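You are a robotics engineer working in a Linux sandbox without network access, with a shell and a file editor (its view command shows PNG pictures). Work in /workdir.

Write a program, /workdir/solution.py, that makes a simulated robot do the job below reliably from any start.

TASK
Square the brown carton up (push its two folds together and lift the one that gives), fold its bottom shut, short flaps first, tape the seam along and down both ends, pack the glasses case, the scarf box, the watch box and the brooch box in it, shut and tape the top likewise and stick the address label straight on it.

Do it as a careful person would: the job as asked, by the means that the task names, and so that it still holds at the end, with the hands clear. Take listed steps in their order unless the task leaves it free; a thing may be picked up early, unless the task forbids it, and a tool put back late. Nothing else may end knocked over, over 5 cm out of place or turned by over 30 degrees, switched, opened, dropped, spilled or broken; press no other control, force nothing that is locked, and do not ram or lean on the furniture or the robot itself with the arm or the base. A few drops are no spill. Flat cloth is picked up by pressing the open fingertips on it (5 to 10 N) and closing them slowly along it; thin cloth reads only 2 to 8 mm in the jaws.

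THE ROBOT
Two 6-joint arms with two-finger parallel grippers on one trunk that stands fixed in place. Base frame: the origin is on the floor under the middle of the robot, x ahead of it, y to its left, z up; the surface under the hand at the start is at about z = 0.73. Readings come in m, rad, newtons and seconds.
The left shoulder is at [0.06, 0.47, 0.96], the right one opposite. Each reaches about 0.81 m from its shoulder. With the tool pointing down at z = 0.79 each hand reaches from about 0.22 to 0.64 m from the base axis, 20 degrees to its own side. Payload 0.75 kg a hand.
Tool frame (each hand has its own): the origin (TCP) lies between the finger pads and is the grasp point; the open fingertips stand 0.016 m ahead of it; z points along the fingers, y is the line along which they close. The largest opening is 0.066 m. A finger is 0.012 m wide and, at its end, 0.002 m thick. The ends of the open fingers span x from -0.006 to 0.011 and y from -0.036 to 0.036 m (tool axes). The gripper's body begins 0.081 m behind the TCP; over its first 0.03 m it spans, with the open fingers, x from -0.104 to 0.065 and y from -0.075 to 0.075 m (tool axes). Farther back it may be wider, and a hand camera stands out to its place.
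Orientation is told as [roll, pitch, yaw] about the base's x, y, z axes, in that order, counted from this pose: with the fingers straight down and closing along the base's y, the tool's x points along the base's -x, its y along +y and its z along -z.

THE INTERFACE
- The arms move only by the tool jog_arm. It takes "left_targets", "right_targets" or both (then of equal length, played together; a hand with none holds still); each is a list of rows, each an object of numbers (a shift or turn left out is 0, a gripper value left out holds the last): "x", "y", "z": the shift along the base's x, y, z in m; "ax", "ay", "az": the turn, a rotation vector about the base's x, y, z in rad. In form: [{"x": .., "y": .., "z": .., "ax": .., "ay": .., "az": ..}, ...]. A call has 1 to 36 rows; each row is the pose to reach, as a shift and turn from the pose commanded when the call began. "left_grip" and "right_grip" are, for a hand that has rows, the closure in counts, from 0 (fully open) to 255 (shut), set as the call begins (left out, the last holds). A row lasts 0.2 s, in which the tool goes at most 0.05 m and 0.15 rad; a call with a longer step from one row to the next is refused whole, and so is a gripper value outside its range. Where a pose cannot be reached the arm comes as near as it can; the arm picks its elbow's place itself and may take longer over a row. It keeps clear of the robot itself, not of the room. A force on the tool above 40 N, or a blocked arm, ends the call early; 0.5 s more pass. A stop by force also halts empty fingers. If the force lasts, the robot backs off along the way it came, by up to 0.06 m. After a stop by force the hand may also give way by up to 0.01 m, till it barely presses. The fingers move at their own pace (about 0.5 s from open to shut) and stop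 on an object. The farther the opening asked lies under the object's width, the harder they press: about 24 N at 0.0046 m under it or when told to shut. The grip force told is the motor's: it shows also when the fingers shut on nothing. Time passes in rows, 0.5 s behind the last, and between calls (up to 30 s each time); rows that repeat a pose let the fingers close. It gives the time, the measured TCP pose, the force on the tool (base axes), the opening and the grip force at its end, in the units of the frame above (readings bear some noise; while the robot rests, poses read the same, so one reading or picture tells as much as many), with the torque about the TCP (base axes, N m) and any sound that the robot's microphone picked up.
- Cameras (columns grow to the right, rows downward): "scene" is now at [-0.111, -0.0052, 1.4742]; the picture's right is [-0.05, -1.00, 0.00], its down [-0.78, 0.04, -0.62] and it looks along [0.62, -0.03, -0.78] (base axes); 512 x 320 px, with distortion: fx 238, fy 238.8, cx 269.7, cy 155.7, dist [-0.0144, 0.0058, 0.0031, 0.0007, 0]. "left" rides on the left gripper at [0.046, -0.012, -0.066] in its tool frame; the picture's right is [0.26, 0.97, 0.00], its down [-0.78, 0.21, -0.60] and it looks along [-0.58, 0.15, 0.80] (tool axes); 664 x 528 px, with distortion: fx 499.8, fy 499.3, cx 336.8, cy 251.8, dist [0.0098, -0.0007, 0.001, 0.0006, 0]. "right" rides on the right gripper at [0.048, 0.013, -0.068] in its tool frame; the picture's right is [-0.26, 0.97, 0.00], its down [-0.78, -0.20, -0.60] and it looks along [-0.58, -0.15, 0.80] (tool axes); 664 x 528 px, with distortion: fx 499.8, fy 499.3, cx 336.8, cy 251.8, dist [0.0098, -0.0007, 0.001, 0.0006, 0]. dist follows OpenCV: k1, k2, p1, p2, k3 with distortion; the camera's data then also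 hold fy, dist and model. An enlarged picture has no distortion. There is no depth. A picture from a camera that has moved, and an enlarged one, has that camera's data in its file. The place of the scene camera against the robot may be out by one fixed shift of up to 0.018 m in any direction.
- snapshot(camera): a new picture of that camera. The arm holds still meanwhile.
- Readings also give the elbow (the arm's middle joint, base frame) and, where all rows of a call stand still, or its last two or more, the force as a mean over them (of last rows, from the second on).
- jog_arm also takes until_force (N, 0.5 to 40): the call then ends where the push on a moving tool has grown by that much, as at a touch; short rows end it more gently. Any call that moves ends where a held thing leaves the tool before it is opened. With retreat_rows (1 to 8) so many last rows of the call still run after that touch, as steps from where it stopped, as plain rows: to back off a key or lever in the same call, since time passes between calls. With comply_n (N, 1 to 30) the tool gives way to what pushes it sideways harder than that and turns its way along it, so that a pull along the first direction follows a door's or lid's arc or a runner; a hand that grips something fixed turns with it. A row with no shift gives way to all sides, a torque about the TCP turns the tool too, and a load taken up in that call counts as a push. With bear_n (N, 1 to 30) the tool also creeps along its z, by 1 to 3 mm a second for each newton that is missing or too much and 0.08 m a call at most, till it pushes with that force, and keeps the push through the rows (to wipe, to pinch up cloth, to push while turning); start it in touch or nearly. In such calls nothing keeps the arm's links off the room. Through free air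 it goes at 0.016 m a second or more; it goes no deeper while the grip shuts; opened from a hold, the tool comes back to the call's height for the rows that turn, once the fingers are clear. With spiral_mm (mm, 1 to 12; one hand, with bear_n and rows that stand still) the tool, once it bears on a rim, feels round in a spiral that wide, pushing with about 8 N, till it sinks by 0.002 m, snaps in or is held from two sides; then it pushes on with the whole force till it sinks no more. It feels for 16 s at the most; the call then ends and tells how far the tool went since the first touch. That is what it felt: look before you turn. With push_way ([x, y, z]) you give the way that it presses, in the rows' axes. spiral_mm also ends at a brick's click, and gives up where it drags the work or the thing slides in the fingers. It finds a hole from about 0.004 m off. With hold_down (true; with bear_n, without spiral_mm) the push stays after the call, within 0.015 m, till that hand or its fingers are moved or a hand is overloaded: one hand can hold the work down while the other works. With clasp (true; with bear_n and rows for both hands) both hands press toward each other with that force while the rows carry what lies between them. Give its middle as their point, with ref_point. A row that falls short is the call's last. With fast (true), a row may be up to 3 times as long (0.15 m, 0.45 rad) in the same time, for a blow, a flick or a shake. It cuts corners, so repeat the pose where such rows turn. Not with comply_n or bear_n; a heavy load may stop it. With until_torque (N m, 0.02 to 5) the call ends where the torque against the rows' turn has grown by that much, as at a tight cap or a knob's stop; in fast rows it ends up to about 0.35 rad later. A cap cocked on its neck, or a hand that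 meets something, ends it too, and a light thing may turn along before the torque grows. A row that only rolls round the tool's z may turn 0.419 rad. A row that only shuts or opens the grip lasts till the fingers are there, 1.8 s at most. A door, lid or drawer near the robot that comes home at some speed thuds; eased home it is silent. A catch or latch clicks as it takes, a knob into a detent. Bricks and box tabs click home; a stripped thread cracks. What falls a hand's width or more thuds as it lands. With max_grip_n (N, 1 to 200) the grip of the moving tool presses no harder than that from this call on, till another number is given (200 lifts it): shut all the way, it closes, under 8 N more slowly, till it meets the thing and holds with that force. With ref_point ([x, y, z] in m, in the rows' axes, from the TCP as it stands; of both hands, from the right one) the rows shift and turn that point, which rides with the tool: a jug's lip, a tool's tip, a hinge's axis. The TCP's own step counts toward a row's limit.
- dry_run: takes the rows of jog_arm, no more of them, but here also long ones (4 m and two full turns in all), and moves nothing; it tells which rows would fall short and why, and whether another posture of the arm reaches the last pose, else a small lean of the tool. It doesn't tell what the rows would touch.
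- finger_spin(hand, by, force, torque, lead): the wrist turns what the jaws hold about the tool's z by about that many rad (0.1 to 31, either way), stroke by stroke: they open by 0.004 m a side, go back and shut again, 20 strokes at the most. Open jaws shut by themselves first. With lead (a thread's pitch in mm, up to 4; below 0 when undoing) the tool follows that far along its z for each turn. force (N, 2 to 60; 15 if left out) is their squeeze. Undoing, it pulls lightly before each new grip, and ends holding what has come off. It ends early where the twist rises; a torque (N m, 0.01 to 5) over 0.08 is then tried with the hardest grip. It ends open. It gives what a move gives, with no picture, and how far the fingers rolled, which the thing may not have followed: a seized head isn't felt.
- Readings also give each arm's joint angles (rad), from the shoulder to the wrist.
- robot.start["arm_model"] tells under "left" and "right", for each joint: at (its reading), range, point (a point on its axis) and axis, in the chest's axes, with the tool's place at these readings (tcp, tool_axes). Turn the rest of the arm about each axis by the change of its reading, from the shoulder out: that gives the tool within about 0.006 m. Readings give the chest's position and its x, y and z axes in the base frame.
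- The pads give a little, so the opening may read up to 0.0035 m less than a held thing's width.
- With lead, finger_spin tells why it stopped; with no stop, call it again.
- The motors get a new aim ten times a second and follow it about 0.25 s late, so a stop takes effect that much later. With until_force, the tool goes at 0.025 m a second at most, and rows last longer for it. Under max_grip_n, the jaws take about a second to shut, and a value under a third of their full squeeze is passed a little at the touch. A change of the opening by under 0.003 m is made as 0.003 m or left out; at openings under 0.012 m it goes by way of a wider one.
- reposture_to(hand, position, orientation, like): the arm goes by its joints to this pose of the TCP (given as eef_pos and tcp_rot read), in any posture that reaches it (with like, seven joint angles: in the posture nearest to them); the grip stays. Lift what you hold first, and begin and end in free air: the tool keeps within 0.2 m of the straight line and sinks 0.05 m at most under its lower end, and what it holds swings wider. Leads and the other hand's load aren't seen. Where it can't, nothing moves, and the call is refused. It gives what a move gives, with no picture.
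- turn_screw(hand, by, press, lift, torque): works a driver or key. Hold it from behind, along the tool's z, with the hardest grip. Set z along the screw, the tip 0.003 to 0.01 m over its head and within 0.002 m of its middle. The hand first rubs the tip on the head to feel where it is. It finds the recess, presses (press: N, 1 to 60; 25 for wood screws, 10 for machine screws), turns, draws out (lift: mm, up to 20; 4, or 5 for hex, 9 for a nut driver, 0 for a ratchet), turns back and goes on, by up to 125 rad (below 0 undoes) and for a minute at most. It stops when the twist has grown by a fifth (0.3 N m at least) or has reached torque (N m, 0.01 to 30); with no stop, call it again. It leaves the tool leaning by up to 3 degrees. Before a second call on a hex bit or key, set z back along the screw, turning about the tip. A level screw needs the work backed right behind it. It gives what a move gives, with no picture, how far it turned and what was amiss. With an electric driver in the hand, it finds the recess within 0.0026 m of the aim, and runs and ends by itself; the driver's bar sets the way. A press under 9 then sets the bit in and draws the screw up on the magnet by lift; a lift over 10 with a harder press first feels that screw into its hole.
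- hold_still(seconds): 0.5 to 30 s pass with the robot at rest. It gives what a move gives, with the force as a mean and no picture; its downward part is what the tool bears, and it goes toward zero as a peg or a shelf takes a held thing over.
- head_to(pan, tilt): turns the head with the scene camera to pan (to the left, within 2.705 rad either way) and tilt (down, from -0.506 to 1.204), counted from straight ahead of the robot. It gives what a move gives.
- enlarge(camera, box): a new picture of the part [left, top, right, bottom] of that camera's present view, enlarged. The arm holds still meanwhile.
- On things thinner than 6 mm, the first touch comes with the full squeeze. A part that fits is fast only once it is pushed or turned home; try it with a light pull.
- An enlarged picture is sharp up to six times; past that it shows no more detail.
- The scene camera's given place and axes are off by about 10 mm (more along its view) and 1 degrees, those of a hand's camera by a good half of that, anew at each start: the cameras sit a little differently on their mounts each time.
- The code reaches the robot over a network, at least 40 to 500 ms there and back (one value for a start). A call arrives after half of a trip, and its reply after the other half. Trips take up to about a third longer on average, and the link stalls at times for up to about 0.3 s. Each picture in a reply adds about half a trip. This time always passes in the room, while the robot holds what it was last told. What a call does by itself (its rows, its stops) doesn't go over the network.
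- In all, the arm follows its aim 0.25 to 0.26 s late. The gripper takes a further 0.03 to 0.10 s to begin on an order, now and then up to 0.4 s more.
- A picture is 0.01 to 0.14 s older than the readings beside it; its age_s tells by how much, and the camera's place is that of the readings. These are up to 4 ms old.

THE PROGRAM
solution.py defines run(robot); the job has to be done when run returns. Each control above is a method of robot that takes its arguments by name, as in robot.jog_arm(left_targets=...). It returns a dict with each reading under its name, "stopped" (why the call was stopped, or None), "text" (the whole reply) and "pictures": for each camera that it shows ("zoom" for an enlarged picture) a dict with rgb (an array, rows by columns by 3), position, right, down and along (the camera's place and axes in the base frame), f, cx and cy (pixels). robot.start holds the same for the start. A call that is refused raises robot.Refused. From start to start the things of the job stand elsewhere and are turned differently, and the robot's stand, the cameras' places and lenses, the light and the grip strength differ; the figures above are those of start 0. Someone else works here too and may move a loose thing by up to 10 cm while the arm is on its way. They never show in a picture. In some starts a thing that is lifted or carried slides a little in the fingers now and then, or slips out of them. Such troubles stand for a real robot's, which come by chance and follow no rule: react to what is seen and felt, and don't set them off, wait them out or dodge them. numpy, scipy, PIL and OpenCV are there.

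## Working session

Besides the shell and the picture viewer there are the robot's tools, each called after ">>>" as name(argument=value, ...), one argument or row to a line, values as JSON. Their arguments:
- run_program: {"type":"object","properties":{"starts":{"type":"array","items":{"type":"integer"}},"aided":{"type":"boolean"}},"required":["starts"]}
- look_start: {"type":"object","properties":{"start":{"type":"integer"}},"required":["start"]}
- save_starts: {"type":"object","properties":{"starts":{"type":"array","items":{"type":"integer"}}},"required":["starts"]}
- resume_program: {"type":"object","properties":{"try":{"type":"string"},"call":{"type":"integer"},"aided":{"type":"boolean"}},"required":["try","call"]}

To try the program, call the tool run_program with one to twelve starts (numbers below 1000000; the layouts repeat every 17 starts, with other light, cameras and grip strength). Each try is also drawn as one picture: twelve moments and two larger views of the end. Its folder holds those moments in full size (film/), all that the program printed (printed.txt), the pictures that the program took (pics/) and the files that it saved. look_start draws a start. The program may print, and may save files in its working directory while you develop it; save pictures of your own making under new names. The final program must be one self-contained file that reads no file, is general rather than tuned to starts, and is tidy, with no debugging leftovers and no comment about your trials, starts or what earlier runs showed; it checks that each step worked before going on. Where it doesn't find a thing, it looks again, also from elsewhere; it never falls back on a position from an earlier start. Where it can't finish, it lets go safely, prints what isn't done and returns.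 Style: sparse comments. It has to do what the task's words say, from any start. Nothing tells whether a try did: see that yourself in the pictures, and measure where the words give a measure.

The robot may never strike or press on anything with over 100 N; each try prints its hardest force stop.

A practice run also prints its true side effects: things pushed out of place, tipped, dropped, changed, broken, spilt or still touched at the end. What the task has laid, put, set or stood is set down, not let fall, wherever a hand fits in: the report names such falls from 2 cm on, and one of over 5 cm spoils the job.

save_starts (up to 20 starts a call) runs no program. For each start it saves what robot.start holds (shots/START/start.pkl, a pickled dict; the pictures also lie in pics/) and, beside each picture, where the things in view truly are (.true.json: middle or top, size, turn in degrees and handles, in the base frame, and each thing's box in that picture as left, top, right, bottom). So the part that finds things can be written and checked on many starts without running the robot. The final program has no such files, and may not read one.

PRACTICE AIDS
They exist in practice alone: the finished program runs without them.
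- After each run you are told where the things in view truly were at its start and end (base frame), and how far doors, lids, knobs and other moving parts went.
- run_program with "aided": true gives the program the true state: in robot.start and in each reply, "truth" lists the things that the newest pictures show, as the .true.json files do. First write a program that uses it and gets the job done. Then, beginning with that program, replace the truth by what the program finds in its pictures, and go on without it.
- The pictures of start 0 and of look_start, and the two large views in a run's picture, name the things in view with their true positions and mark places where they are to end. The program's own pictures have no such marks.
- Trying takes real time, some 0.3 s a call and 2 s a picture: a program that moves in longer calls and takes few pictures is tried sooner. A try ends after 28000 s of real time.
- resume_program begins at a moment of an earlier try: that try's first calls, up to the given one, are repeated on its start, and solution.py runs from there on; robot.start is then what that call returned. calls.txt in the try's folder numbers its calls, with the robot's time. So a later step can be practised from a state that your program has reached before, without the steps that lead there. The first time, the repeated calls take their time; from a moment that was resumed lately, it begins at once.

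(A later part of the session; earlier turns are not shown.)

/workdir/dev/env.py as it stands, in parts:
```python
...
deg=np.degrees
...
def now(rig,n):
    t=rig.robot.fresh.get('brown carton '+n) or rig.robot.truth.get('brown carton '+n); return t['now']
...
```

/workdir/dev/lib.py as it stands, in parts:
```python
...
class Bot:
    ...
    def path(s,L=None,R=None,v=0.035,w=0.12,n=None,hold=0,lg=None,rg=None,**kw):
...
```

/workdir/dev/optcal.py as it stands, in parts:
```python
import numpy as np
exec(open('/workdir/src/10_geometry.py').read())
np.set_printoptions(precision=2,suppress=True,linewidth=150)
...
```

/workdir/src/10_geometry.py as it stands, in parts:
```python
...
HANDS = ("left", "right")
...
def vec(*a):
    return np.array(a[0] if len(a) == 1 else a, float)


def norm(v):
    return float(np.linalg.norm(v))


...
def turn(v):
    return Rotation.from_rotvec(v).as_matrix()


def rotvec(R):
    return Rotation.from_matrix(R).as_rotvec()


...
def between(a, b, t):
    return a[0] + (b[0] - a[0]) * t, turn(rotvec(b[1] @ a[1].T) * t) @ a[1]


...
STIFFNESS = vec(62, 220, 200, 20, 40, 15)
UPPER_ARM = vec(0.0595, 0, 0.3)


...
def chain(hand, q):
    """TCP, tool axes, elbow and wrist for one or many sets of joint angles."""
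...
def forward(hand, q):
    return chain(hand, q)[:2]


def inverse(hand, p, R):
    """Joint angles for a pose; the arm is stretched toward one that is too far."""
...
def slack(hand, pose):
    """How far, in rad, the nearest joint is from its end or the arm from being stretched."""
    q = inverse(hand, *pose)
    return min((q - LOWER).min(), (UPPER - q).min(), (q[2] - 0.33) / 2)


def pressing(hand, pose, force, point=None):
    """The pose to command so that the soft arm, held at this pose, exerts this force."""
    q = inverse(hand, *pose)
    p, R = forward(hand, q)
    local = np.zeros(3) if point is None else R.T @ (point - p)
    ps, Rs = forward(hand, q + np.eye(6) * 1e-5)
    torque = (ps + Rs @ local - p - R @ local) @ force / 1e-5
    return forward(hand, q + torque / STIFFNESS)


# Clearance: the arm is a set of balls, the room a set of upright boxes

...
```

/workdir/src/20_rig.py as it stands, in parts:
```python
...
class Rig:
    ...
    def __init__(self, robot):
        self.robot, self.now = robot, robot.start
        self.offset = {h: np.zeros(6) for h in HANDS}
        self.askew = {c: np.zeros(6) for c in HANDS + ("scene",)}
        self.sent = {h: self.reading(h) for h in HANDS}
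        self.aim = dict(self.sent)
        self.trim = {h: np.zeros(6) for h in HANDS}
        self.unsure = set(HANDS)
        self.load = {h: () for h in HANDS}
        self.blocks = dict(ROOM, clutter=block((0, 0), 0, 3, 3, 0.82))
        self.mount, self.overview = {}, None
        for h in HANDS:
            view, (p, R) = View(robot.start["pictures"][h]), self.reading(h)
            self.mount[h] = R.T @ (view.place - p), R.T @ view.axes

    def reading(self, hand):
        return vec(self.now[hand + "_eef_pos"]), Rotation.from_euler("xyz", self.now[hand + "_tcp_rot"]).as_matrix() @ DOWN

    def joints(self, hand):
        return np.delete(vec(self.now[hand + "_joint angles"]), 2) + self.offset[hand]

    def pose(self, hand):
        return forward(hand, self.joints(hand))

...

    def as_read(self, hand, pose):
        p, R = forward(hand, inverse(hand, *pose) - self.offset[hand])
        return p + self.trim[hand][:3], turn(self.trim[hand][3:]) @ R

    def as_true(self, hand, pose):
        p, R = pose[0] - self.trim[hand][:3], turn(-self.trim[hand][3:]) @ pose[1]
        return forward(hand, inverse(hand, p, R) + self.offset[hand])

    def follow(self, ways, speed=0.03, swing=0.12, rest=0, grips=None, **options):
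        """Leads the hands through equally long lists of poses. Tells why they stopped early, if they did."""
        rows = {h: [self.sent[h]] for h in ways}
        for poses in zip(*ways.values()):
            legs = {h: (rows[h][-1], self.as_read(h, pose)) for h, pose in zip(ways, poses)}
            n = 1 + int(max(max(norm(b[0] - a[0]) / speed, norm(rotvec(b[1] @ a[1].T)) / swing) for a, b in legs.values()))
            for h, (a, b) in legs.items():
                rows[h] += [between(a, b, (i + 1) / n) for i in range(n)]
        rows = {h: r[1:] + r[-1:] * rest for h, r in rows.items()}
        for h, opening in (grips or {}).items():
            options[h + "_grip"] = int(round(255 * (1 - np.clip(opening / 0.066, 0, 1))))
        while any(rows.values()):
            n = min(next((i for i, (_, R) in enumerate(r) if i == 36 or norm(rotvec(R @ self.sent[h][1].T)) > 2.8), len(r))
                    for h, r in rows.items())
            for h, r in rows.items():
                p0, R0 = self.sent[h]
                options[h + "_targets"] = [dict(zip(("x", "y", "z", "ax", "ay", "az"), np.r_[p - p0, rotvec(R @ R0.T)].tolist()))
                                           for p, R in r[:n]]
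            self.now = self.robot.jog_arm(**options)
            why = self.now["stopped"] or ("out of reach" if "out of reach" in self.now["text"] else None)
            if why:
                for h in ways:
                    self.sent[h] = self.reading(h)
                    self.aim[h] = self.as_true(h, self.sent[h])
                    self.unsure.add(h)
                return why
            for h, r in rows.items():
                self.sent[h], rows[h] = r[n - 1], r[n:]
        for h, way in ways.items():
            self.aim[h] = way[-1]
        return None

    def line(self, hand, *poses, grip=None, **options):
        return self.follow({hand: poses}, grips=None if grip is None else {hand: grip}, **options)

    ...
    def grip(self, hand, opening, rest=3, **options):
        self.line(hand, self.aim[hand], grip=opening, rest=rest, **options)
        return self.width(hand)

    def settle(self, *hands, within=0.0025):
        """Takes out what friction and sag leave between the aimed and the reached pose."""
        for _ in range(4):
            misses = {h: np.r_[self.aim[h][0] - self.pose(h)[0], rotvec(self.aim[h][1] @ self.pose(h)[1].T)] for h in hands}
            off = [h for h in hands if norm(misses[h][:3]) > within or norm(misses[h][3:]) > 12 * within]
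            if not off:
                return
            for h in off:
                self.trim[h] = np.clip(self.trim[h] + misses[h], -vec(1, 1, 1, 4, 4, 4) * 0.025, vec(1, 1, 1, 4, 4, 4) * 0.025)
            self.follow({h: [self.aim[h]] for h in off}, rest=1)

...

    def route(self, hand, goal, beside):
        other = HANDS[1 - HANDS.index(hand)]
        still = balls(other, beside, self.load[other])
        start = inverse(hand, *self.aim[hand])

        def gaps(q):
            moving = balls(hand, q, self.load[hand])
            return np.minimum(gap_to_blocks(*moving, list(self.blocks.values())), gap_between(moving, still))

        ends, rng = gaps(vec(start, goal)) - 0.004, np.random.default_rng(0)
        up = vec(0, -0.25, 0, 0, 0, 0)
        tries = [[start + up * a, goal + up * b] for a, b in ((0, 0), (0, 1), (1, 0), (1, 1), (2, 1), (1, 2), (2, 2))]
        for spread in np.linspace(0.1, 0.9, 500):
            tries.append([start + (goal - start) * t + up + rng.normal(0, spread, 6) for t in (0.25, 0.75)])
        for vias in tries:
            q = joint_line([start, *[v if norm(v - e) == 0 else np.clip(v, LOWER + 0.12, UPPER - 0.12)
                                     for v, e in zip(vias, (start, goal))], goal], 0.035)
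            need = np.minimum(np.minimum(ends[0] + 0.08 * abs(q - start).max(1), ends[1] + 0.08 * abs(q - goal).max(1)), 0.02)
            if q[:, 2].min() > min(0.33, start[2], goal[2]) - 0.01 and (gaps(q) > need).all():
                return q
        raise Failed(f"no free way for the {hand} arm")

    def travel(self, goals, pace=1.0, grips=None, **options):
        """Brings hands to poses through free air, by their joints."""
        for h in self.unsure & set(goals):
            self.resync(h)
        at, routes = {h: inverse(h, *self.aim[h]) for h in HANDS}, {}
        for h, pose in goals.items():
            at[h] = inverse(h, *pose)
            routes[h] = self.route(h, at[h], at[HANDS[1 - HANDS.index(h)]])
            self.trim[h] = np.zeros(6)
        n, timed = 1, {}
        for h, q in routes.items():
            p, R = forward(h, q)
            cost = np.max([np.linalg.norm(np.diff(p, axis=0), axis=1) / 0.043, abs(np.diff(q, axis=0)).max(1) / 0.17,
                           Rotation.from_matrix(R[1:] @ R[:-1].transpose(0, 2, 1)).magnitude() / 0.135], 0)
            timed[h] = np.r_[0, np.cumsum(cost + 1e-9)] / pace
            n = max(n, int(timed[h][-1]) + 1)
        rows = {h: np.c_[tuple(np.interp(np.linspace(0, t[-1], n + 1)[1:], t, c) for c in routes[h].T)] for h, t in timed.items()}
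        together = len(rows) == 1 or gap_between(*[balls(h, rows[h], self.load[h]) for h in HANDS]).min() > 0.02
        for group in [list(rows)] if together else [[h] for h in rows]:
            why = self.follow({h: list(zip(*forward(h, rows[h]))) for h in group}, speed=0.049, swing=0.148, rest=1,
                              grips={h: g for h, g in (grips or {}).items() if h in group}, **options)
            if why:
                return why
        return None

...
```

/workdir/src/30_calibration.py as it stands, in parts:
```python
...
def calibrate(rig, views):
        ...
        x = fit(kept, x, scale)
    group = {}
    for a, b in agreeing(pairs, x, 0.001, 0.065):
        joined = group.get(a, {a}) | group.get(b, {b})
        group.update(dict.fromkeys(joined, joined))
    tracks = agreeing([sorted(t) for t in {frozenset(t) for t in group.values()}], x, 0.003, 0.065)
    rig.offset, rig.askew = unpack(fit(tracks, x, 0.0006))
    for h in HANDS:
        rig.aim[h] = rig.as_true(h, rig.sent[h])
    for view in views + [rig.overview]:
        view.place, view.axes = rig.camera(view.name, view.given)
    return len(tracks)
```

```bash
cd /workdir && cat dev/env.py dev/step.py solution.py dev/last.sh dev/mont.py
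```

```text
"""dev harness: loads src/*.py into this namespace and adds state saving and truth"""
import glob,os,pickle,time,sys
for _f in sorted(glob.glob('/workdir/src/*.py')): exec(compile(open(_f).read(),_f,'exec'))
np.set_printoptions(precision=3,suppress=True,linewidth=170)
deg=np.degrees
class Spy:
    def __init__(s,robot):
        s._r=robot; s.start=robot.start; s.Refused=robot.Refused; s.n=0; s.truth={}; s.fresh={}; s.last=robot.start; s.log=[]; s._take(robot.start)
    def _take(s,r):
        if 'left_eef_pos' in r: s.last=r
        for t in r.get('truth') or []: s.truth[t['name']]=t
        if r.get('truth') and r.get('pictures'): s.fresh={t['name']:t for t in r['truth']}
    def __getattr__(s,k):
        f=getattr(s._r,k)
        def g(**kw):
            s.n+=1
            try: r=f(**kw)
            except s.Refused as e: print(f'   [{s.n}] REFUSED {k}',str(e)[:200]); raise
            s._take(r)
            extra=[l for l in r['text'].split('\n') if l and not l.startswith(('time','left_','right_','chest','head','left joints','right joints','stops so far','hardest'))]
            if extra and k not in('snapshot','enlarge','head_to'): print(f'   [{s.n}]>>',' | '.join(extra).replace('the force on the tool changed by as much as was asked; the commanded pose now lies on the row\'s line, as far along as the tool got','touch')[:200])
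            return r
        return g
def _key(r): return vec(r['time'],*r['left_eef_pos'],*r['right_eef_pos'])
def mark(rig,name):
    spy=rig.robot; rig.now=spy.hold_still(seconds=0.5)
    d={k:v for k,v in rig.__dict__.items() if k!='robot'}
    pickle.dump((d,spy.n,spy.truth),open('/workdir/state/%s.pkl'%'_'.join(map(str,_key(rig.now))),'wb')); print(f'MARK {name} call {spy.n} t={rig.now["time"]}')
def begin(robot,cls=None):
    spy=Spy(robot); cls=cls or Rig
    if robot.start['time']==0: return cls(spy)
    me=_key(robot.start); c=[]
    for f in glob.glob('/workdir/state/*.pkl'):
        d=abs(vec([float(x) for x in os.path.basename(f)[:-4].split('_')])-me)
        if d[1:].max()<0.006 and d[0]<30: c.append((round(d[1:].max()*1000+d[0],1),-os.path.getmtime(f),f))
    d,spy.n,t=pickle.load(open(min(c)[2],'rb')); spy.truth={**t,**spy.truth}; print('resumed, mismatch',min(c)[0])
    rig=cls.__new__(cls); rig.__dict__.update(d); rig.robot=spy; rig.now=robot.start; return rig
def say(rig,tag='',hs=HANDS):
    for h in hs:
        p,R=rig.pose(h)
        print(f"[{rig.robot.n}] {tag} {h[0]} p={p} e={((p-rig.aim[h][0])*1000).round()} er={deg(rotvec(R@rig.aim[h][1].T)).round()} F={vec(rig.now[h+'_force']).round()} w={rig.width(h)}".replace(". "," ").replace(".]","]").replace("  "," "))
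def cframe(rig):
    """carton centre and axes (to left wall, to back wall, to top) from the newest truth"""
    T={k.replace('brown carton','').strip():v for k,v in rig.robot.fresh.items() if k.startswith('brown carton')}
    M={'':(0,-.0867,0),'back wall':(0,.0867,0),'left wall':(.1218,0,0),'right wall':(-.1218,0,0)}
    a=[];w=[]
    for k,v in M.items():
        if k in T: a.append(v); w.append(T[k]['centre'])
    for s,m in (('front',(0,-.0867,.051)),('back',(0,.0867,.051)),('left',(.1218,0,.047)),('right',(-.1218,0,.047))):
        for e,g in (('top',1),('bottom',-1)):
            k=f'{s} {e} flap'
            if k in T: a.append((m[0],m[1],m[2]*g)); w.append(T[k]['pivot'])
    if len(a)<3: return np.zeros(3),np.eye(3)
    a=vec(a);w=vec(w); R=Rotation.align_vectors(w-w.mean(0),a-a.mean(0))[0].as_matrix()
    return w.mean(0)-R@a.mean(0),R
def cshow(rig,tag=''):
    c,R=cframe(rig); o=[]; F=rig.robot.fresh
    for n in ('left wall','left bottom','right bottom','front bottom','back bottom','left top','right top','front top','back top'):
        t=F.get('brown carton '+n+('' if 'wall' in n else ' flap'))
        if n=='left wall' and not t: t=F.get('brown carton right wall')
        o.append('%.0f'%t['now'] if t else '?')
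    print(f'{tag}:',f'c={c} long={R[:,0].round(2)} up={R[:,2].round(2)}' if o[0]=='?' or abs(float(o[0])-90)<15 else '',f'wall {o[0]} B',*o[1:5],'T',*o[5:]); return c,R
def _note(rig,tag,times=2.2):
    rig.zoom(vec(0.42,-0.17,0.87),times); cshow(rig,tag)
    if getattr(rig,'verbose',1): say(rig,'')
Rig.note=_note
def true_box(rig):
    rig.look('scene'); c,R=cframe(rig); return Box(c,bearing(R[:,0]),c[2]+0.051)

def now(rig,n):
    t=rig.robot.fresh.get('brown carton '+n) or rig.robot.truth.get('brown carton '+n); return t['now']
def true_gun(rig):
    g=rig.robot.truth['red tape gun']; a=rad(g['yaw']); return vec(g['handles'][0])+rz(a)@vec(0.228,-0.043,0),a
def true_hold(rig):
    g=rig.robot.fresh['red tape gun']; p,M=rig.pose('right'); c=vec(g['centre']); hd=vec(g['handles'][0])
    d=unit(M.T@(c-hd)); a0=np.arctan2(0.017,0.0934)
    G=ry(np.arctan2(d[2],-d[0]))@DOWN@rz(np.arcsin(d[1])-a0)
    return M.T@(hd-p)+G@vec(0.228,-0.043,0),G
def gshow(rig,box,tag=''):
    if 'red tape gun' not in rig.robot.fresh: print('  gun unseen'); return
    o,G=true_hold(rig); p,R=rig.pose('right'); B=np.c_[box.along,box.across,Z]; r=B.T@(p+R@o-box.at(0,0)); W=B.T@R@G
    print(f'   gun {tag} roller {(r*1000).round()} pitch {deg(np.arctan2(-W[2,0],W[0,0])):.0f} w {W[:,2].round(2)} inhand {(o*1000).round()} {deg(rotvec(G@DOWN)).round(1)}')
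from env import *
def run(robot):
    rig=Rig(robot); rng=np.random.default_rng(1); D=[]
    rig.park(*HANDS)
    for k in range(14):
        goals={}
        for h in HANDS:
            while True:
                p=vec(rng.uniform(.25,.62),SIDE[h]*rng.uniform(.14,.5),rng.uniform(.98,1.12)); R=turn(rng.normal(0,.6,3))@DOWN
                q=inverse(h,p,R)
                if slack(h,(p,R))>.2 and gap_to_blocks(*balls(h,q),list(rig.blocks.values()))[0]>.07 and (SIDE[h]*balls(h,q)[0][0,:,1]).min()>.09: break
            goals[h]=(p,R)
        rig.travel(goals)
        for j in range(5):
            prev={h:(inverse(h,*rig.sent[h]),rig.joints(h)) for h in HANDS}
            size=(.06,.06,.06,.02,.01)[j]
            why=rig.follow({h:[forward(h,prev[h][0]+size*rng.choice([-1,1],6)*vec(1,1,1,2,2,2))] for h in HANDS},speed=(.03,.01)[k%2],rest=1)
            for h in HANDS:
                if not why: D.append((h,size,k%2,*prev[h],inverse(h,*rig.sent[h]),rig.joints(h),vec(rig.now[h+'_force'])))
    pickle.dump(D,open('fric.pkl','wb'))
import sys
sys.path.insert(0,'/workdir/dev')
def run(robot):
    import step, env
    try: step.run(robot)
    except env.Failed as e: print('FAILED',e)
#!/bin/bash
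# last.sh N cols width [pattern] : montage of the last N pictures of the newest run
r=$(ls -d /workdir/runs/* | tail -1)
python3 /workdir/dev/mont.py - $2 $3 $(ls $r/pics | grep "${4:-zoom}.*png" | sort -n | tail -$1 | sed 's|^|pics/|')
import sys,glob,os
from PIL import Image,ImageDraw
# usage: mont.py run cols width pat... 
run=sorted(glob.glob('/workdir/runs/*'))[-1] if sys.argv[1]=='-' else glob.glob(f'/workdir/runs/{sys.argv[1]}*')[0]
cols=int(sys.argv[2]);w=int(sys.argv[3]);fs=[]
for p in sys.argv[4:]: fs+=sorted(f for f in glob.glob(f'{run}/{p}') if f.endswith(('png','jpg')))
ims=[Image.open(f).convert('RGB') for f in fs]
ims=[i.resize((w,int(i.height*w/i.width)),Image.LANCZOS) for i in ims]
rows=[ims[i:i+cols] for i in range(0,len(ims),cols)]
W=Image.new('RGB',(w*min(cols,len(ims)),sum(max(i.height for i in r) for r in rows)));y=0;k=0
for r in rows:
    for j,i in enumerate(r):
        ImageDraw.Draw(i).text((3,3),os.path.basename(fs[k])[:-4],fill=(0,255,255));W.paste(i,(j*w,y));k+=1
    y+=max(i.height for i in r)
W.save('/workdir/v/a.png');print(run,len(fs),W.size)
```

```bash
cd /workdir && cat > dev/fric.py <<'E'
import sys,pickle
sys.path.insert(0,'/workdir/dev')
from env import *
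for run in ('032_start1','032_start22'):
    D=pickle.load(open(f'/workdir/runs/{run}/fric.pkl','rb'))
    for hand in HANDS:
        d=[x for x in D if x[0]==hand]
        size=vec([x[1] for x in d]); slow=vec([x[2] for x in d]); c0,m0,c1,m1=[vec([x[i] for x in d]) for i in (3,4,5,6)]
        e=m1-c1; s=np.sign(c1-c0)
        # gravity regressors
        def grav(q):
            out=[]
            for qq in q:
                p,R,el,wr=chain(hand,qq); ps,Rs,els,wrs=chain(hand,qq+np.eye(6)*1e-5)
                out.append(np.c_[(els[:,2]-el[2])/1e-5,(wrs[:,2]-wr[2])/1e-5,(ps[:,2]-p[2])/1e-5])
            return vec(out)
        G=grav(m1)
        print(run,hand,len(d))
        for j in range(6):
            k=size>0.05
            A=np.c_[s[:,j],np.ones(len(d)),G[:,j,:]*(j>0), s[:,j]*abs(G[:,j,1]+0.3*G[:,j,2])*(j>0)]
            for cols in ([0,1],[0,1,2,3,4],[0,1,2,3,4,5]):
                co=np.linalg.lstsq(A[k][:,cols],e[k,j],rcond=1e-6)[0]
                r=e[:,j]-A[:,cols]@co
                print('  j',j,'mrad',(co*1000).round(1),'rms',(r[k].std()*1000).round(1),'small',[(r[size==z].std()*1000).round(1) for z in (.02,.01)]) if len(cols)!=5 else None
E
python3 dev/fric.py | sed 's/np.float64//g'
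```

```text
032_start1 left 69
  j 0 mrad [-2.7  0.2] rms 3.1 small [(2.9), (2.6)]
  j 0 mrad [-2.7  0.2  0.   0.   0.   0. ] rms 3.1 small [(2.9), (2.6)]
  j 1 mrad [-9.5 12.6] rms 5.8 small [(4.4), (6.4)]
  j 1 mrad [  1.5  -2.6  -3.5 -20.8 -22.  -24.8] rms 2.7 small [(3.0), (8.0)]
  j 2 mrad [-7.7  9.9] rms 4.7 small [(4.6), (4.8)]
  j 2 mrad [ -7.2  -5.5   0.  -80.3  28.4  -2. ] rms 4.3 small [(4.1), (5.3)]
  j 3 mrad [-2.9  1. ] rms 4.3 small [(4.3), (3.4)]
  j 3 mrad [ -2.2   0.3  -0.    0.  -42.6 -34.5] rms 2.5 small [(2.1), (2.5)]
  j 4 mrad [-5.  -1.4] rms 4.1 small [(4.9), (2.8)]
  j 4 mrad [ -3.3  -0.5   0.    0.  -34.3 -95.4] rms 3.5 small [(3.9), (3.5)]
  j 5 mrad [-3.8 -0.1] rms 4.0 small [(2.9), (2.8)]
  j 5 mrad [-3.8 -0.1  0.   0.   0.   0. ] rms 4.0 small [(2.9), (2.8)]
032_start1 right 69
  j 0 mrad [-2.5 -0.6] rms 2.3 small [(3.1), (2.5)]
  j 0 mrad [-2.5 -0.6  0.   0.   0.   0. ] rms 2.3 small [(3.1), (2.5)]
  j 1 mrad [-9.2 12.7] rms 3.1 small [(4.2), (5.2)]
  j 1 mrad [ -2.6  10.1 -32.3  21.6 -24.  -15. ] rms 2.4 small [(2.7), (4.8)]
  j 2 mrad [-7.7  8.5] rms 4.1 small [(4.2), (4.2)]
  j 2 mrad [-7.7  6.3 -0.  -6.5 -1.   0.4] rms 4.1 small [(4.1), (4.2)]
  j 3 mrad [-4.9  1. ] rms 4.5 small [(4.8), (6.0)]
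  j 3 mrad [ -4.3  -0.2   0.    0.  -37.6   1.8] rms 2.4 small [(2.1), (3.0)]
  j 4 mrad [-3.3 -0.4] rms 2.5 small [(5.5), (3.0)]
  j 4 mrad [ -4.   -0.2  -0.    0.  -14.3  53.8] rms 2.3 small [(5.4), (3.3)]
  j 5 mrad [-3.7 -1.7] rms 3.2 small [(3.6), (4.5)]
  j 5 mrad [-3.7 -1.7  0.   0.   0.   0. ] rms 3.2 small [(3.6), (4.5)]
032_start22 left 69
  j 0 mrad [-1.7 -0.4] rms 2.0 small [(2.4), (1.9)]
  j 0 mrad [-1.7 -0.4  0.   0.   0.   0. ] rms 2.0 small [(2.4), (1.9)]
  j 1 mrad [-9.1 12.3] rms 5.3 small [(3.3), (7.0)]
  j 1 mrad [ -0.1  18.6 -76.7  56.8 -25.2 -21.2] rms 1.8 small [(2.7), (8.2)]
  j 2 mrad [-6.1 10.2] rms 3.7 small [(3.8), (3.4)]
  j 2 mrad [ -0.2  -9.8  -0.  -81.2  12.4 -16.6] rms 3.4 small [(3.4), (3.0)]
  j 3 mrad [-3.3  1.6] rms 3.6 small [(4.1), (3.5)]
  j 3 mrad [ -1.9   1.1   0.    0.  -36.2 -62.3] rms 2.0 small [(2.2), (2.8)]
  j 4 mrad [-4.7 -1.3] rms 3.1 small [(3.0), (3.4)]
  j 4 mrad [ -4.2  -0.7  -0.    0.  -25.6 -24.1] rms 2.7 small [(2.1), (3.2)]
  j 5 mrad [-2.7 -1.4] rms 2.9 small [(2.9), (4.7)]
  j 5 mrad [-2.7 -1.4  0.   0.   0.   0. ] rms 2.9 small [(2.9), (4.7)]
032_start22 right 69
  j 0 mrad [-3.  -0.2] rms 1.5 small [(1.6), (2.0)]
  j 0 mrad [-3.  -0.2  0.   0.   0.   0. ] rms 1.5 small [(1.6), (2.0)]
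  j 1 mrad [-10.   12.9] rms 3.1 small [(4.0), (6.5)]
  j 1 mrad [  0.3   3.9 -20.4  -3.2 -19.9 -23.1] rms 1.8 small [(2.4), (6.5)]
  j 2 mrad [-6.6  7.9] rms 2.4 small [(3.0), (3.8)]
  j 2 mrad [ -2.8   9.3  -0.   11.6  -6.1 -10. ] rms 2.3 small [(3.4), (4.0)]
  j 3 mrad [-3.7  2. ] rms 4.5 small [(4.4), (4.8)]
  j 3 mrad [ -2.2   0.9  -0.    0.  -36.5 -31.6] rms 2.3 small [(2.1), (2.4)]
  j 4 mrad [-5.5  0.2] rms 2.6 small [(4.2), (4.0)]
  j 4 mrad [ -5.    0.5   0.    0.  -15.5  -9.3] rms 2.4 small [(3.6), (3.7)]
  j 5 mrad [-2.4 -1.8] rms 3.3 small [(3.6), (4.6)]
  j 5 mrad [-2.4 -1.8  0.   0.   0.   0. ] rms 3.3 small [(3.6), (4.6)]
```

```bash
cd /workdir && cat > dev/fric.py <<'E'
import sys,pickle
sys.path.insert(0,'/workdir/dev')
from env import *
D=[]
for run in ('032_start1','032_start22'): D+=[x+(run,) for x in pickle.load(open(f'/workdir/runs/{run}/fric.pkl','rb')) if x[1]>0.015]
c0,m0,c1,m1=[vec([x[i] for x in D]) for i in (3,4,5,6)]
e=m1-c1; s=np.sign(c1-c0); big=vec([x[1] for x in D])>.05
def lever(hand,q):
    p,R=forward(hand,np.vstack([q,q+np.eye(6)*1e-5])); z=(p-0.1*R[:,:,2]-0.02*R[:,:,0])[:,2]; return (z[1:]-z[0])/1e-5
L=vec([lever(x[0],x[6]) for x in D]); pred=np.zeros_like(e)
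for j in range(6):
    A=np.c_[L[:,j],-s[:,j],-s[:,j]*abs(L[:,j])]
    co=least_squares(lambda c:(A[big]@c-e[big,j])*1000,np.zeros(3),loss='soft_l1',f_scale=2).x
    pred[:,j]=A@co
    print(j,(co*1000).round(1),'rms',((e-pred)[:,j].std()*1000).round(1),'L',L[:,j].mean().round(2),L[:,j].std().round(2), 'slow/fast',[((e-pred)[:,j]*s[:,j])[vec([x[2] for x in D])==k].mean().round(4) for k in (0,1)])
for name,q in (('raw',c1),('comp',c1+pred)):
    d=vec([forward(x[0],x[6])[0]-forward(x[0],qq)[0] for x,qq in zip(D,q)]); print(name,(d.mean(0)*1000).round(1),(d.std(0)*1000).round(1),(np.percentile(abs(d),95,axis=0)*1000).round(1))
E
python3 dev/fric.py | sed 's/np.float64//g'; grep -n "gun" runs/031_start1/printed.txt | head -20
```

```text
0 [0.  2.4 0. ] rms 2.4 L 0.0 0.0 slow/fast [(0.0007), (-0.0005)]
1 [-35.2  -0.3  27.4] rms 2.7 L -0.37 0.08 slow/fast [(0.0002), (-0.0)]
2 [-29.6   4.4   8.6] rms 4.3 L -0.29 0.05 slow/fast [(0.0007), (-0.0002)]
3 [-72.3   3.1  10.1] rms 2.4 L -0.02 0.05 slow/fast [(0.0002), (0.0004)]
4 [-35.3   4.2   5. ] rms 3.3 L 0.0 0.04 slow/fast [(-0.0001), (0.0002)]
5 [-103.4    3.4  -61.5] rms 3.4 L 0.0 0.01 slow/fast [(-0.0006), (0.0003)]
raw [-0.7  0.1 -7.2] [2.  1.5 4.8] [ 4.3  3.  16.2]
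comp [ 0.   0.  -0.1] [0.7 0.7 1.2] [1.3 1.6 2.2]
5:   gun  roller [ 229. -350. -144.] pitch 37 w [ 0.65 -0.1   0.75] inhand [-174.  -45.   88.] [ 0.  32.   0.1]
6:   gun  roller [114.  -4.  44.] pitch 98 w [-0.01 -1.    0.02] inhand [-171.  -43.   87.] [ 0.3 32.3  0.9]
7:MARK gun call 152 t=394.5
10:   gun  roller [133.  -9. -51.] pitch 105 w [ 0.   -1.    0.01] inhand [-171.  -42.   87.] [ 0.1 32.2  0.4]
13:   gun  roller [130.   1. -51.] pitch 102 w [ 0.03 -1.   -0.  ] inhand [-173.  -32.   88.] [-0.7 32.2 -2.5]
17:   gun  roller [130.  -5. -36.] pitch 100 w [ 0.05 -1.   -0.01] inhand [-174.  -29.   90.] [-1.  32.6 -3.4]
20:   gun  roller [129. -18.  -2.] pitch 94 w [ 0.07 -0.99  0.08] inhand [-174.  -30.   89.] [-0.8 32.6 -2.8]
24:   gun  roller [130. -25.  -9.] pitch 91 w [ 0.12 -0.99  0.11] inhand [-173.  -29.   92.] [-0.9 33.3 -3. ]
```

```bash
cd /workdir && python3 - <<'E'
import re
p='src/10_geometry.py'; s=open(p).read()
s=s.replace('''UPPER_ARM = vec(0.0595, 0, 0.3)
''','''SAG = vec(0, 0.035, 0.03, 0.07, 0.035, 0)
FRICTION = vec(2.4, 0, 4.4, 3.3, 4.3, 3) / 1000
LOAD_FRICTION = vec(0, 0.027, 0.0086, 0, 0, 0)
UPPER_ARM = vec(0.0595, 0, 0.3)
''')
old=s[s.index('def pressing('):s.index('# Clearance')]
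new='''def levers(hand, q, local):
    """How a point on the tool moves with each joint."""
    p, R = forward(hand, q + np.eye(7, 6) * 1e-5)
    points = p + R @ local
    return (points[:6] - points[6]) / 1e-5


def pressing(hand, pose, force, point):
    """The pose to command so that the soft arm, held at this pose, exerts this force at a point."""
    q = inverse(hand, *pose)
    return forward(hand, q + levers(hand, q, pose[1].T @ (point - pose[0])) @ force / STIFFNESS)


'''
s=s.replace(old,new); open(p,'w').write(s)

p='src/20_rig.py'; s=open(p).read()
s=s.replace('''        self.unsure = set(HANDS)
''','''        self.drift = {h: np.zeros(6) for h in HANDS}
        self.weight = {h: (0.0, np.zeros(3)) for h in HANDS}
        self.unsure = set(HANDS)
''')
old=s[s.index('    def as_read('):s.index('        rows = {h: r[1:] + r[-1:] * rest')]
new='''    def allowance(self, hand, q):
        """What the joints must be told beyond their aim, for their offsets, sag and friction."""
        lift = levers(hand, q, vec(-0.02, 0, -0.1))[:, 2]
        newtons, point = self.weight[hand]
        return (SAG * lift + newtons * levers(hand, q, point)[:, 2] / STIFFNESS + self.trim[hand] - self.offset[hand]
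                + (FRICTION + LOAD_FRICTION * abs(lift)) * self.drift[hand])

    def adopt(self, hand):
        """Takes the read pose as the commanded one."""
        self.sent[hand], self.aim[hand] = self.reading(hand), self.pose(hand)
        self.trim[hand], self.drift[hand] = np.zeros(6), np.zeros(6)

    def follow(self, ways, speed=0.03, swing=0.12, rest=0, grips=None, **options):
        """Leads the hands through equally long lists of poses. Tells why they stopped early, if they did."""
        def split(starts, ends, length, angle):
            n = 1 + int(max(max(norm(b[0] - a[0]) / length, norm(rotvec(b[1] @ a[1].T)) / angle) for a, b in zip(starts, ends)))
            return [[between(a, b, (i + 1) / n) for a, b in zip(starts, ends)] for i in range(n)]

        def told(hand, pose):
            q = inverse(hand, *pose)
            self.drift[hand] = np.clip(self.drift[hand] + (q - inverse(hand, *self.aim[hand])) / 0.003, -1, 1)
            self.aim[hand] = pose
            return forward(hand, q + self.allowance(hand, q))

        steps = [[self.sent[h] for h in ways]]
        for poses in zip(*ways.values()):
            for step in split([self.aim[h] for h in ways], poses, speed, swing):
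                steps += split(steps[-1], [told(h, pose) for h, pose in zip(ways, step)], 0.0495, 0.149)
        rows = dict(zip(ways, map(list, zip(*steps))))
'''
s=s.replace(old,new)
s=s.replace('''                    self.sent[h] = self.reading(h)
                    self.aim[h] = self.as_true(h, self.sent[h])
''','''                    self.adopt(h)
''')
s=s.replace('''        for h, way in ways.items():
            self.aim[h] = way[-1]
        return None
''','''        return None
''')
old=s[s.index('    def settle('):s.index('    def route(')]
new='''    def settle(self, *hands, within=0.002):
        """Takes out what is left between the aimed and the reached pose."""
        for _ in range(3):
            off = [h for h in hands if norm(self.aim[h][0] - self.pose(h)[0]) > within
                   or norm(rotvec(self.aim[h][1] @ self.pose(h)[1].T)) > 12 * within]
            if not off:
                return
            for h in off:
                miss = inverse(h, *self.aim[h]) - self.joints(h)
                self.trim[h] = np.clip(self.trim[h] + miss, -0.05, 0.05)
                self.drift[h] = np.clip(self.drift[h] + miss / 0.003, -1, 1)
            self.follow({h: [self.aim[h]] for h in off}, rest=1)

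    def resync(self, hand):
        """After a stop the commanded pose is not known exactly, so it is set anew."""
        told = self.reading(hand)
        try:
            self.now = self.robot.reposture_to(hand=hand, position=told[0].tolist(), orientation=list(self.now[hand + "_tcp_rot"]),
                                               like=list(self.now[hand + "_joint angles"]))
        except self.robot.Refused:
            return
        self.adopt(hand)
        self.sent[hand] = told
        self.unsure.discard(hand)

'''
s=s.replace(old,new)
s=s.replace("self.follow({h: list(zip(*forward(h, rows[h]))) for h in group}, speed=0.049, swing=0.148, rest=1,","self.follow({h: list(zip(*forward(h, rows[h]))) for h in group}, speed=0.05, swing=0.15, rest=1,")
s=s.replace("/ 0.043, abs","/ 0.04, abs").replace("/ 0.135], 0)","/ 0.13], 0)")
open(p,'w').write(s)
p='src/30_calibration.py'; s=open(p).read()
s=s.replace("rig.aim[h] = rig.as_true(h, rig.sent[h])","rig.aim[h] = rig.pose(h)"); open(p,'w').write(s)
p='dev/env.py'; s=open(p).read()
s=s.replace("rig.robot=spy; rig.now=robot.start; return rig","""rig.robot=spy; rig.now=robot.start
    if 'drift' not in d:
        rig.drift={h:np.zeros(6) for h in HANDS}; rig.trim={h:np.zeros(6) for h in HANDS}; rig.weight={h:(0.,np.zeros(3)) for h in HANDS}
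    return rig""")
open(p,'w').write(s)
E
ls runs/031_start1/pics | head -40; python3 dev/mont.py 031 3 520 'pics/*zoom.png' 'pics/*right.png' ; python3 - <<'E'
import json
d=json.load(open('/workdir/shots/1/pics/000_scene.true.json'))
for t in (d if isinstance(d,list) else d.get('things',d)):
    if 'gun' in str(t)[:60] : print(t)
E
```

```text
175_scene.json
175_scene.png
177_zoom.json
177_zoom.png
185_scene.json
185_scene.png
187_scene.json
187_scene.png
191_zoom.json
191_zoom.png
193_zoom.json
193_zoom.png
195_zoom.json
195_zoom.png
197_zoom.json
197_zoom.png
199_zoom.json
199_zoom.png
/workdir/runs/031_start1 6 (1560, 650)
{'name': 'red tape gun', 'centre': [0.451, -0.566, 0.759], 'size': [0.307, 0.125, 0.058], 'yaw': 10.0, 'tilt': 0, 'foot_top_z': [0.73, 0.788], 'handles': [[0.362, -0.599, 0.759]], 'box': [369, 72, 426, 143]}
```

View /workdir/v/a.png

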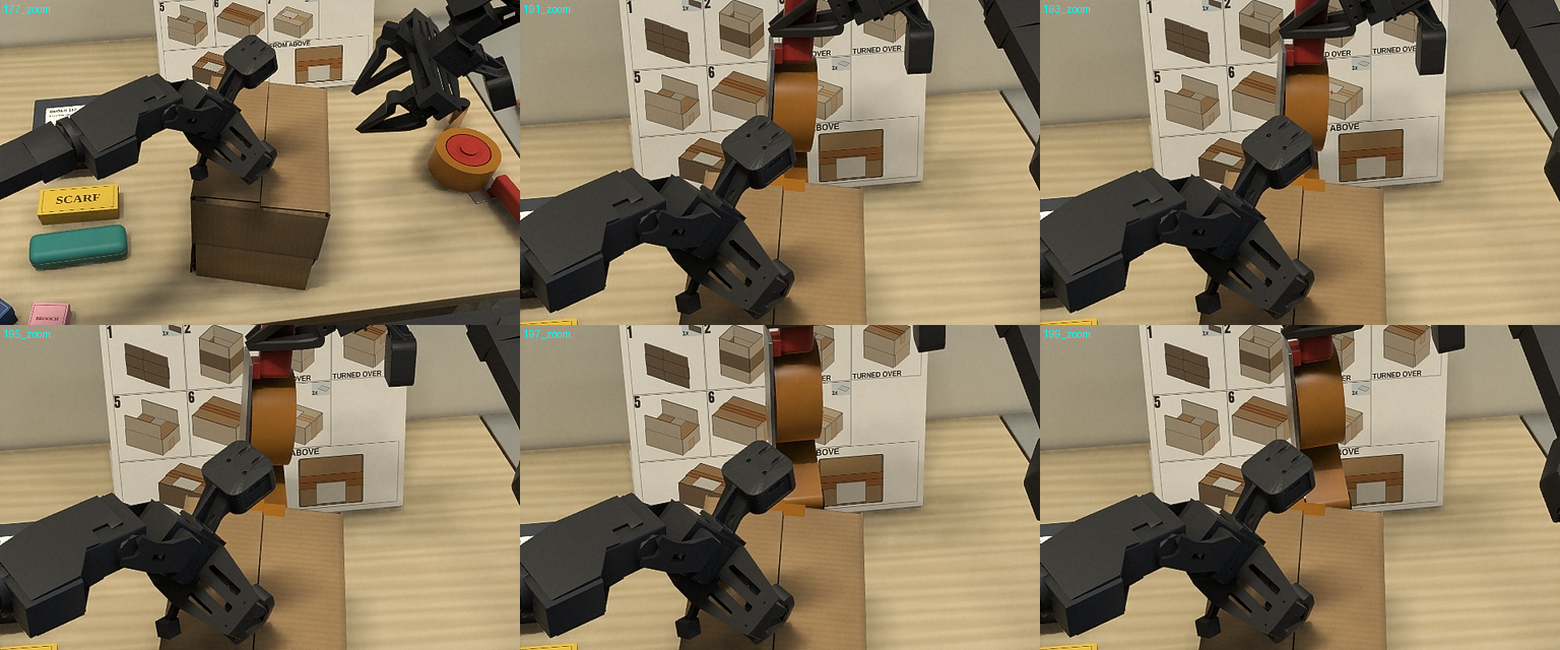

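```bash
cd /workdir && cat > src/60_tape.py <<'E'


# Taping. The gun's axes: u from handle to roller, v toward the roll, w along the roller; its origin is in the roller.

ROLLER = 0.0125
GUN_GRIP = vec(-0.188, 0.043, -0.009)
GUN_LEAN = rad(30)
GUN_BALLS = vec((0, 0, 0, 0.03), (-0.05, 0.02, 0, 0.03), (-0.108, 0.06, 0, 0.06), (-0.2, 0.043, 0, 0.022), (-0.275, 0.043, 0, 0.022))


def hold_gun(rig, origin, axes):
    rig.gun = origin, axes
    rig.load["right"] = [np.c_[origin + GUN_BALLS[:, :3] @ axes.T, GUN_BALLS[:, 3]]]
    rig.weight["right"] = 3.0, origin + axes @ vec(-0.12, 0.05, 0)


def gun_at(rig, origin, axes, force=0 * Z):
    R = axes @ rig.gun[1].T
    return pressing("right", (origin - R @ rig.gun[0], R), force, origin)


def fetch_gun(rig, origin, yaw):
    axes = rz(yaw)
    p, R = origin + axes @ GUN_GRIP, axes @ ry(-GUN_LEAN) @ DOWN
    rig.go("right", (p + Z * 0.09, R), grip=0.055)
    rig.line("right", (p + Z * 0.015, R), speed=0.02)
    rig.settle("right")
    rig.line("right", (p, R), speed=0.01)
    rig.grip("right", 0, max_grip_n=200)
    hold_gun(rig, R.T @ (origin - p), R.T @ axes)
    rig.line("right", (p + Z * 0.05, R), (p + Z * 0.14, turn(axes[:, 0] * rad(25)) @ R))


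def rolling(rig, box, along, up, pitch, force=0 * Z):
    """The roller's axis across the seam, the gun's nose down by pitch."""
    u = box.along * np.cos(rad(pitch)) - Z * np.sin(rad(pitch))
    return gun_at(rig, box.at(along, 0, up), np.c_[u, np.cross(-box.across, u), -box.across], force)
E
cat > /tmp/t.py <<'E'
import sys; sys.path.insert(0,'/workdir/dev')
from env import *
class R_: pass
rig=R_(); rig.load={}; rig.weight={}
R=ry(-GUN_LEAN)@DOWN; hold_gun(rig,R.T@(-GUN_GRIP),R.T); print(rig.gun[0],deg(rotvec(rig.gun[1]@DOWN)))
for x,y,yaw in ((.42,-.15,-12),(.40,-.15,0),(.40,-.2,0),(.40,-.1,0),(.40,-.15,10),(.42,-.15,20),(.40,-.15,-25)):
    b=Box((x,y),rad(yaw),.917); o=[]
    for al,up,p in ((.15,-.05,110),(.135,-.05,100),(.135,.0,100),(.1,.016,90),(.03,.016,80),(-.03,.016,60),(-.11,.016,45),(-.135,-.05,40),(-.135,-.05,70)):
        P=rolling(rig,b,al,up,p); q=inverse('right',*P); o.append('%.2f(%.1f,%.1f)'%(slack('right',P),q[3],q[4]))
    print(x,y,yaw,*o)
for k in range(17):
    import json
    t=[t for t in json.load(open(f'/workdir/shots/{k}/pics/000_scene.true.json')) if 'gun' in t['name']][0]
    a=rad(t['yaw']); o=vec(t['handles'][0])+rz(a)@vec(.228,-.043,0); P=(o+rz(a)@GUN_GRIP,rz(a)@R)
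    print(k,t['handles'][0],t['yaw'],'slack %.2f'%slack('right',P),inverse('right',*P).round(1))
E
python3 /tmp/t.py; cat runs/031_start1/printed.txt | head -8
```

```text
[-0.167 -0.043  0.086] [ 0. 30.  0.]
0.42 -0.15 -12 -0.07(1.1,1.5) 0.17(1.0,1.3) -0.07(1.0,1.5) 0.37(1.0,1.2) 0.63(1.0,0.9) 0.23(0.8,0.4) 0.21(-1.4,0.4) 0.47(-1.9,0.6) 0.06(1.0,0.2)
0.4 -0.15 0 -0.07(1.1,1.6) -0.07(1.0,1.6) -0.07(1.0,1.6) 0.28(1.0,1.4) 0.60(1.0,1.1) 0.50(1.1,0.6) -0.03(-0.3,0.1) 0.25(-2.2,0.4) 0.37(1.2,0.5)
0.4 -0.2 0 -0.07(1.1,1.7) -0.03(1.1,1.6) -0.07(1.1,1.7) 0.33(1.0,1.4) 0.64(1.1,1.2) 0.66(1.1,0.8) 0.09(0.4,0.2) 0.16(-2.0,0.3) 0.56(1.2,0.7)
0.4 -0.1 0 -0.07(1.1,1.6) -0.07(1.0,1.5) -0.07(1.0,1.5) 0.19(1.0,1.3) 0.55(1.0,1.0) 0.38(1.0,0.5) -0.02(-1.1,0.1) 0.29(-2.3,0.4) 0.25(1.2,0.4)
0.4 -0.15 10 -0.07(1.1,1.7) -0.07(1.1,1.7) -0.07(1.1,1.7) 0.06(1.0,1.6) 0.54(1.0,1.3) 0.77(1.2,0.9) 0.34(1.2,0.5) 0.08(2.3,0.2) 0.71(1.2,0.9)
0.42 -0.15 20 -0.07(1.1,1.8) -0.07(1.1,1.8) -0.07(1.1,1.8) -0.07(1.1,1.8) 0.41(1.0,1.5) 0.79(1.2,1.2) 0.67(1.3,1.1) 0.35(1.5,1.0) 0.88(1.2,1.2)
0.4 -0.15 -25 0.33(1.1,1.2) 0.48(1.1,1.0) 0.42(1.0,1.1) 0.56(1.0,0.9) 0.48(0.8,0.6) -0.05(-0.5,0.3) 0.58(-1.4,0.7) 0.72(-1.7,0.9) 0.11(-1.1,0.3)
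resumed, mismatch 0.1
pressed: c=[ 0.432 -0.177  0.866] long=[-0.96  0.26  0.  ] up=[-0.    0.01 -1.  ] wall 88 B 90 90 90 90 T -0 ? 12 -3
[141] l p=[ 0.395 -0.148 0.934] e=[-2 -6 38] er=[-4 -2 -0] F=[-5 7 14] w=0.0658
[141] r p=[ 0.373 -0.281 1.013] e=[3 1 0] er=[ 0 0 -0] F=[ 2 1 -1] w=0.066
   gun  roller [ 229. -350. -144.] pitch 37 w [ 0.65 -0.1   0.75] inhand [-174.  -45.   88.] [ 0.  32.   0.1]
   gun  roller [114.  -4.  44.] pitch 98 w [-0.01 -1.    0.02] inhand [-171.  -43.   87.] [ 0.3 32.3  0.9]
MARK gun call 152 t=394.5
   [153]>> heard: rip, snapTraceback (most recent call last):
  File "/tmp/t.py", line 13, in <module>
    t=[t for t in json.load(open(f'/workdir/shots/{k}/pics/000_scene.true.json')) if 'gun' in t['name']][0]
                                                                                              ~^^^^^^^^
TypeError: string indices must be integers, not 'str'
```

```bash
cd /workdir && cat > /tmp/t.py <<'E'
import sys; sys.path.insert(0,'/workdir/dev')
from env import *
class R_: pass
rig=R_(); rig.load={}; rig.weight={}
R=ry(-GUN_LEAN)@DOWN; hold_gun(rig,R.T@(-GUN_GRIP),R.T)
def path(prof):
    K=[(.15,.03,92),(.15,-.05,92),(.135,-.05,92),(.135,.0,92)]+[(a,.016,p) for a,p in zip((.11,.05,0,-.06,-.11),prof)]+[(-.135,0,40),(-.135,-.05,40),(-.135,-.05,70)]
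    K=vec(K); t=np.linspace(0,len(K)-1,60); return np.c_[tuple(np.interp(t,np.arange(len(K)),c) for c in K.T)]
for name,prof in (('early',(80,55,45,40,40)),('late',(90,85,85,80,50))):
  print(name)
  for yaw in (10,5,0,-5,-10,-15,-20,-25,-30,-40):
    o=[]
    for x,y in ((.38,-.12),(.38,-.17),(.41,-.12),(.41,-.17),(.44,-.12),(.44,-.17)):
        b=Box((x,y),rad(yaw),.917); q=vec([inverse('right',*rolling(rig,b,*k)) for k in path(prof)])
        o.append('el %.2f q4 %.2f q3 %.1f|'%(q[:,2].min(),q[:,4].min(),abs(q[:,3]).max()))
    print('%4d'%yaw,*o)
import json
for k in range(17):
    d=json.load(open(f'/workdir/shots/{k}/pics/000_scene.true.json'))
    t=[t for t in d['things'] if 'gun' in t['name']][0]
    a=rad(t['yaw']); o=vec(t['handles'][0])+rz(a)@vec(.228,-.043,0); P=(o+rz(a)@GUN_GRIP,rz(a)@R)
    print(k,t['handles'][0],t['yaw'],'slack %.2f'%slack('right',P),inverse('right',*P).round(1))
E
python3 /tmp/t.py
```

```text
early
  10 el 0.20 q4 0.03 q3 3.1| el 0.20 q4 0.06 q3 2.0| el 0.20 q4 0.15 q3 2.5| el 0.20 q4 0.34 q3 1.7| el 0.20 q4 0.32 q3 2.1| el 0.20 q4 0.54 q3 1.7|
   5 el 0.20 q4 0.02 q3 2.7| el 0.20 q4 0.04 q3 2.1| el 0.20 q4 0.01 q3 3.0| el 0.20 q4 0.01 q3 3.1| el 0.20 q4 0.09 q3 2.9| el 0.20 q4 0.22 q3 2.2|
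   0 el 0.20 q4 0.03 q3 2.1| el 0.26 q4 0.03 q3 1.9| el 0.20 q4 0.03 q3 3.0| el 0.20 q4 0.06 q3 3.1| el 0.20 q4 0.03 q3 2.9| el 0.20 q4 0.01 q3 3.1|
  -5 el 0.45 q4 0.01 q3 1.9| el 0.67 q4 0.05 q3 1.8| el 0.20 q4 0.03 q3 2.5| el 0.20 q4 0.03 q3 2.0| el 0.20 q4 0.05 q3 3.1| el 0.20 q4 0.01 q3 2.8|
 -10 el 0.75 q4 0.06 q3 1.8| el 0.87 q4 0.05 q3 1.8| el 0.20 q4 0.02 q3 1.9| el 0.52 q4 0.02 q3 1.9| el 0.20 q4 0.03 q3 2.3| el 0.20 q4 0.03 q3 2.2|
 -15 el 0.94 q4 0.11 q3 1.7| el 1.03 q4 0.09 q3 1.7| el 0.66 q4 0.07 q3 1.8| el 0.78 q4 0.05 q3 1.8| el 0.20 q4 0.03 q3 1.9| el 0.20 q4 0.02 q3 2.0|
 -20 el 1.10 q4 0.16 q3 1.7| el 1.17 q4 0.14 q3 1.7| el 0.88 q4 0.13 q3 1.7| el 0.97 q4 0.10 q3 1.7| el 0.55 q4 0.10 q3 1.8| el 0.69 q4 0.06 q3 1.8|
 -25 el 1.23 q4 0.21 q3 1.6| el 1.29 q4 0.18 q3 1.6| el 1.05 q4 0.18 q3 1.6| el 1.11 q4 0.14 q3 1.7| el 0.82 q4 0.16 q3 1.7| el 0.90 q4 0.11 q3 1.7|
 -30 el 1.35 q4 0.26 q3 1.5| el 1.40 q4 0.23 q3 1.5| el 1.19 q4 0.24 q3 1.6| el 1.25 q4 0.19 q3 1.6| el 1.00 q4 0.21 q3 1.6| el 1.06 q4 0.16 q3 1.7|
 -40 el 1.56 q4 0.33 q3 1.4| el 1.60 q4 0.31 q3 1.4| el 1.43 q4 0.33 q3 1.4| el 1.47 q4 0.28 q3 1.5| el 1.29 q4 0.31 q3 1.5| el 1.33 q4 0.27 q3 1.5|
late
  10 el 0.20 q4 0.04 q3 3.1| el 0.20 q4 0.06 q3 2.0| el 0.20 q4 0.15 q3 2.5| el 0.20 q4 0.34 q3 1.7| el 0.20 q4 0.32 q3 2.1| el 0.20 q4 0.54 q3 1.7|
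   5 el 0.20 q4 0.11 q3 2.7| el 0.20 q4 0.04 q3 2.1| el 0.20 q4 0.02 q3 3.0| el 0.20 q4 0.01 q3 3.1| el 0.20 q4 0.10 q3 2.9| el 0.20 q4 0.22 q3 2.2|
   0 el 0.20 q4 0.08 q3 2.1| el 0.26 q4 0.03 q3 1.9| el 0.20 q4 0.08 q3 2.6| el 0.20 q4 0.07 q3 3.1| el 0.20 q4 0.02 q3 2.9| el 0.20 q4 0.03 q3 3.1|
  -5 el 0.45 q4 0.09 q3 1.9| el 0.67 q4 0.07 q3 1.8| el 0.20 q4 0.03 q3 2.1| el 0.20 q4 0.04 q3 2.0| el 0.20 q4 0.08 q3 3.1| el 0.20 q4 0.09 q3 2.8|
 -10 el 0.75 q4 0.11 q3 1.8| el 0.87 q4 0.10 q3 1.8| el 0.20 q4 0.06 q3 1.9| el 0.52 q4 0.06 q3 1.9| el 0.20 q4 0.03 q3 2.1| el 0.20 q4 0.07 q3 2.2|
 -15 el 0.94 q4 0.14 q3 1.7| el 1.03 q4 0.13 q3 1.7| el 0.66 q4 0.10 q3 1.8| el 0.78 q4 0.09 q3 1.8| el 0.20 q4 0.07 q3 1.9| el 0.20 q4 0.08 q3 2.0|
 -20 el 1.10 q4 0.24 q3 1.7| el 1.17 q4 0.20 q3 1.7| el 0.88 q4 0.16 q3 1.7| el 0.97 q4 0.12 q3 1.7| el 0.55 q4 0.11 q3 1.8| el 0.69 q4 0.11 q3 1.8|
 -25 el 1.23 q4 0.35 q3 1.6| el 1.29 q4 0.31 q3 1.6| el 1.05 q4 0.27 q3 1.6| el 1.11 q4 0.21 q3 1.7| el 0.82 q4 0.20 q3 1.7| el 0.90 q4 0.14 q3 1.7|
 -30 el 1.35 q4 0.37 q3 1.5| el 1.40 q4 0.38 q3 1.5| el 1.19 q4 0.37 q3 1.6| el 1.25 q4 0.33 q3 1.6| el 1.00 q4 0.31 q3 1.6| el 1.06 q4 0.24 q3 1.7|
 -40 el 1.56 q4 0.38 q3 1.4| el 1.60 q4 0.38 q3 1.4| el 1.43 q4 0.39 q3 1.4| el 1.47 q4 0.38 q3 1.5| el 1.29 q4 0.39 q3 1.5| el 1.33 q4 0.38 q3 1.5|
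0 [0.402, -0.55, 0.759] 17.0 slack 0.15 [-0.3  0.5  2.3  1.7  0.3 -2.3]
1 [0.362, -0.599, 0.759] 10.0 slack 0.19 [-0.5  0.4  2.4  1.8  0.3 -2.4]Traceback (most recent call last):
  File "/tmp/t.py", line 20, in <module>
    t=[t for t in d['things'] if 'gun' in t['name']][0]
      ~~~~~~~~~~~~~~~~~~~~~~~~~~~~~~~~~~~~~~~~~~~~~~^^^
IndexError: list index out of range
```

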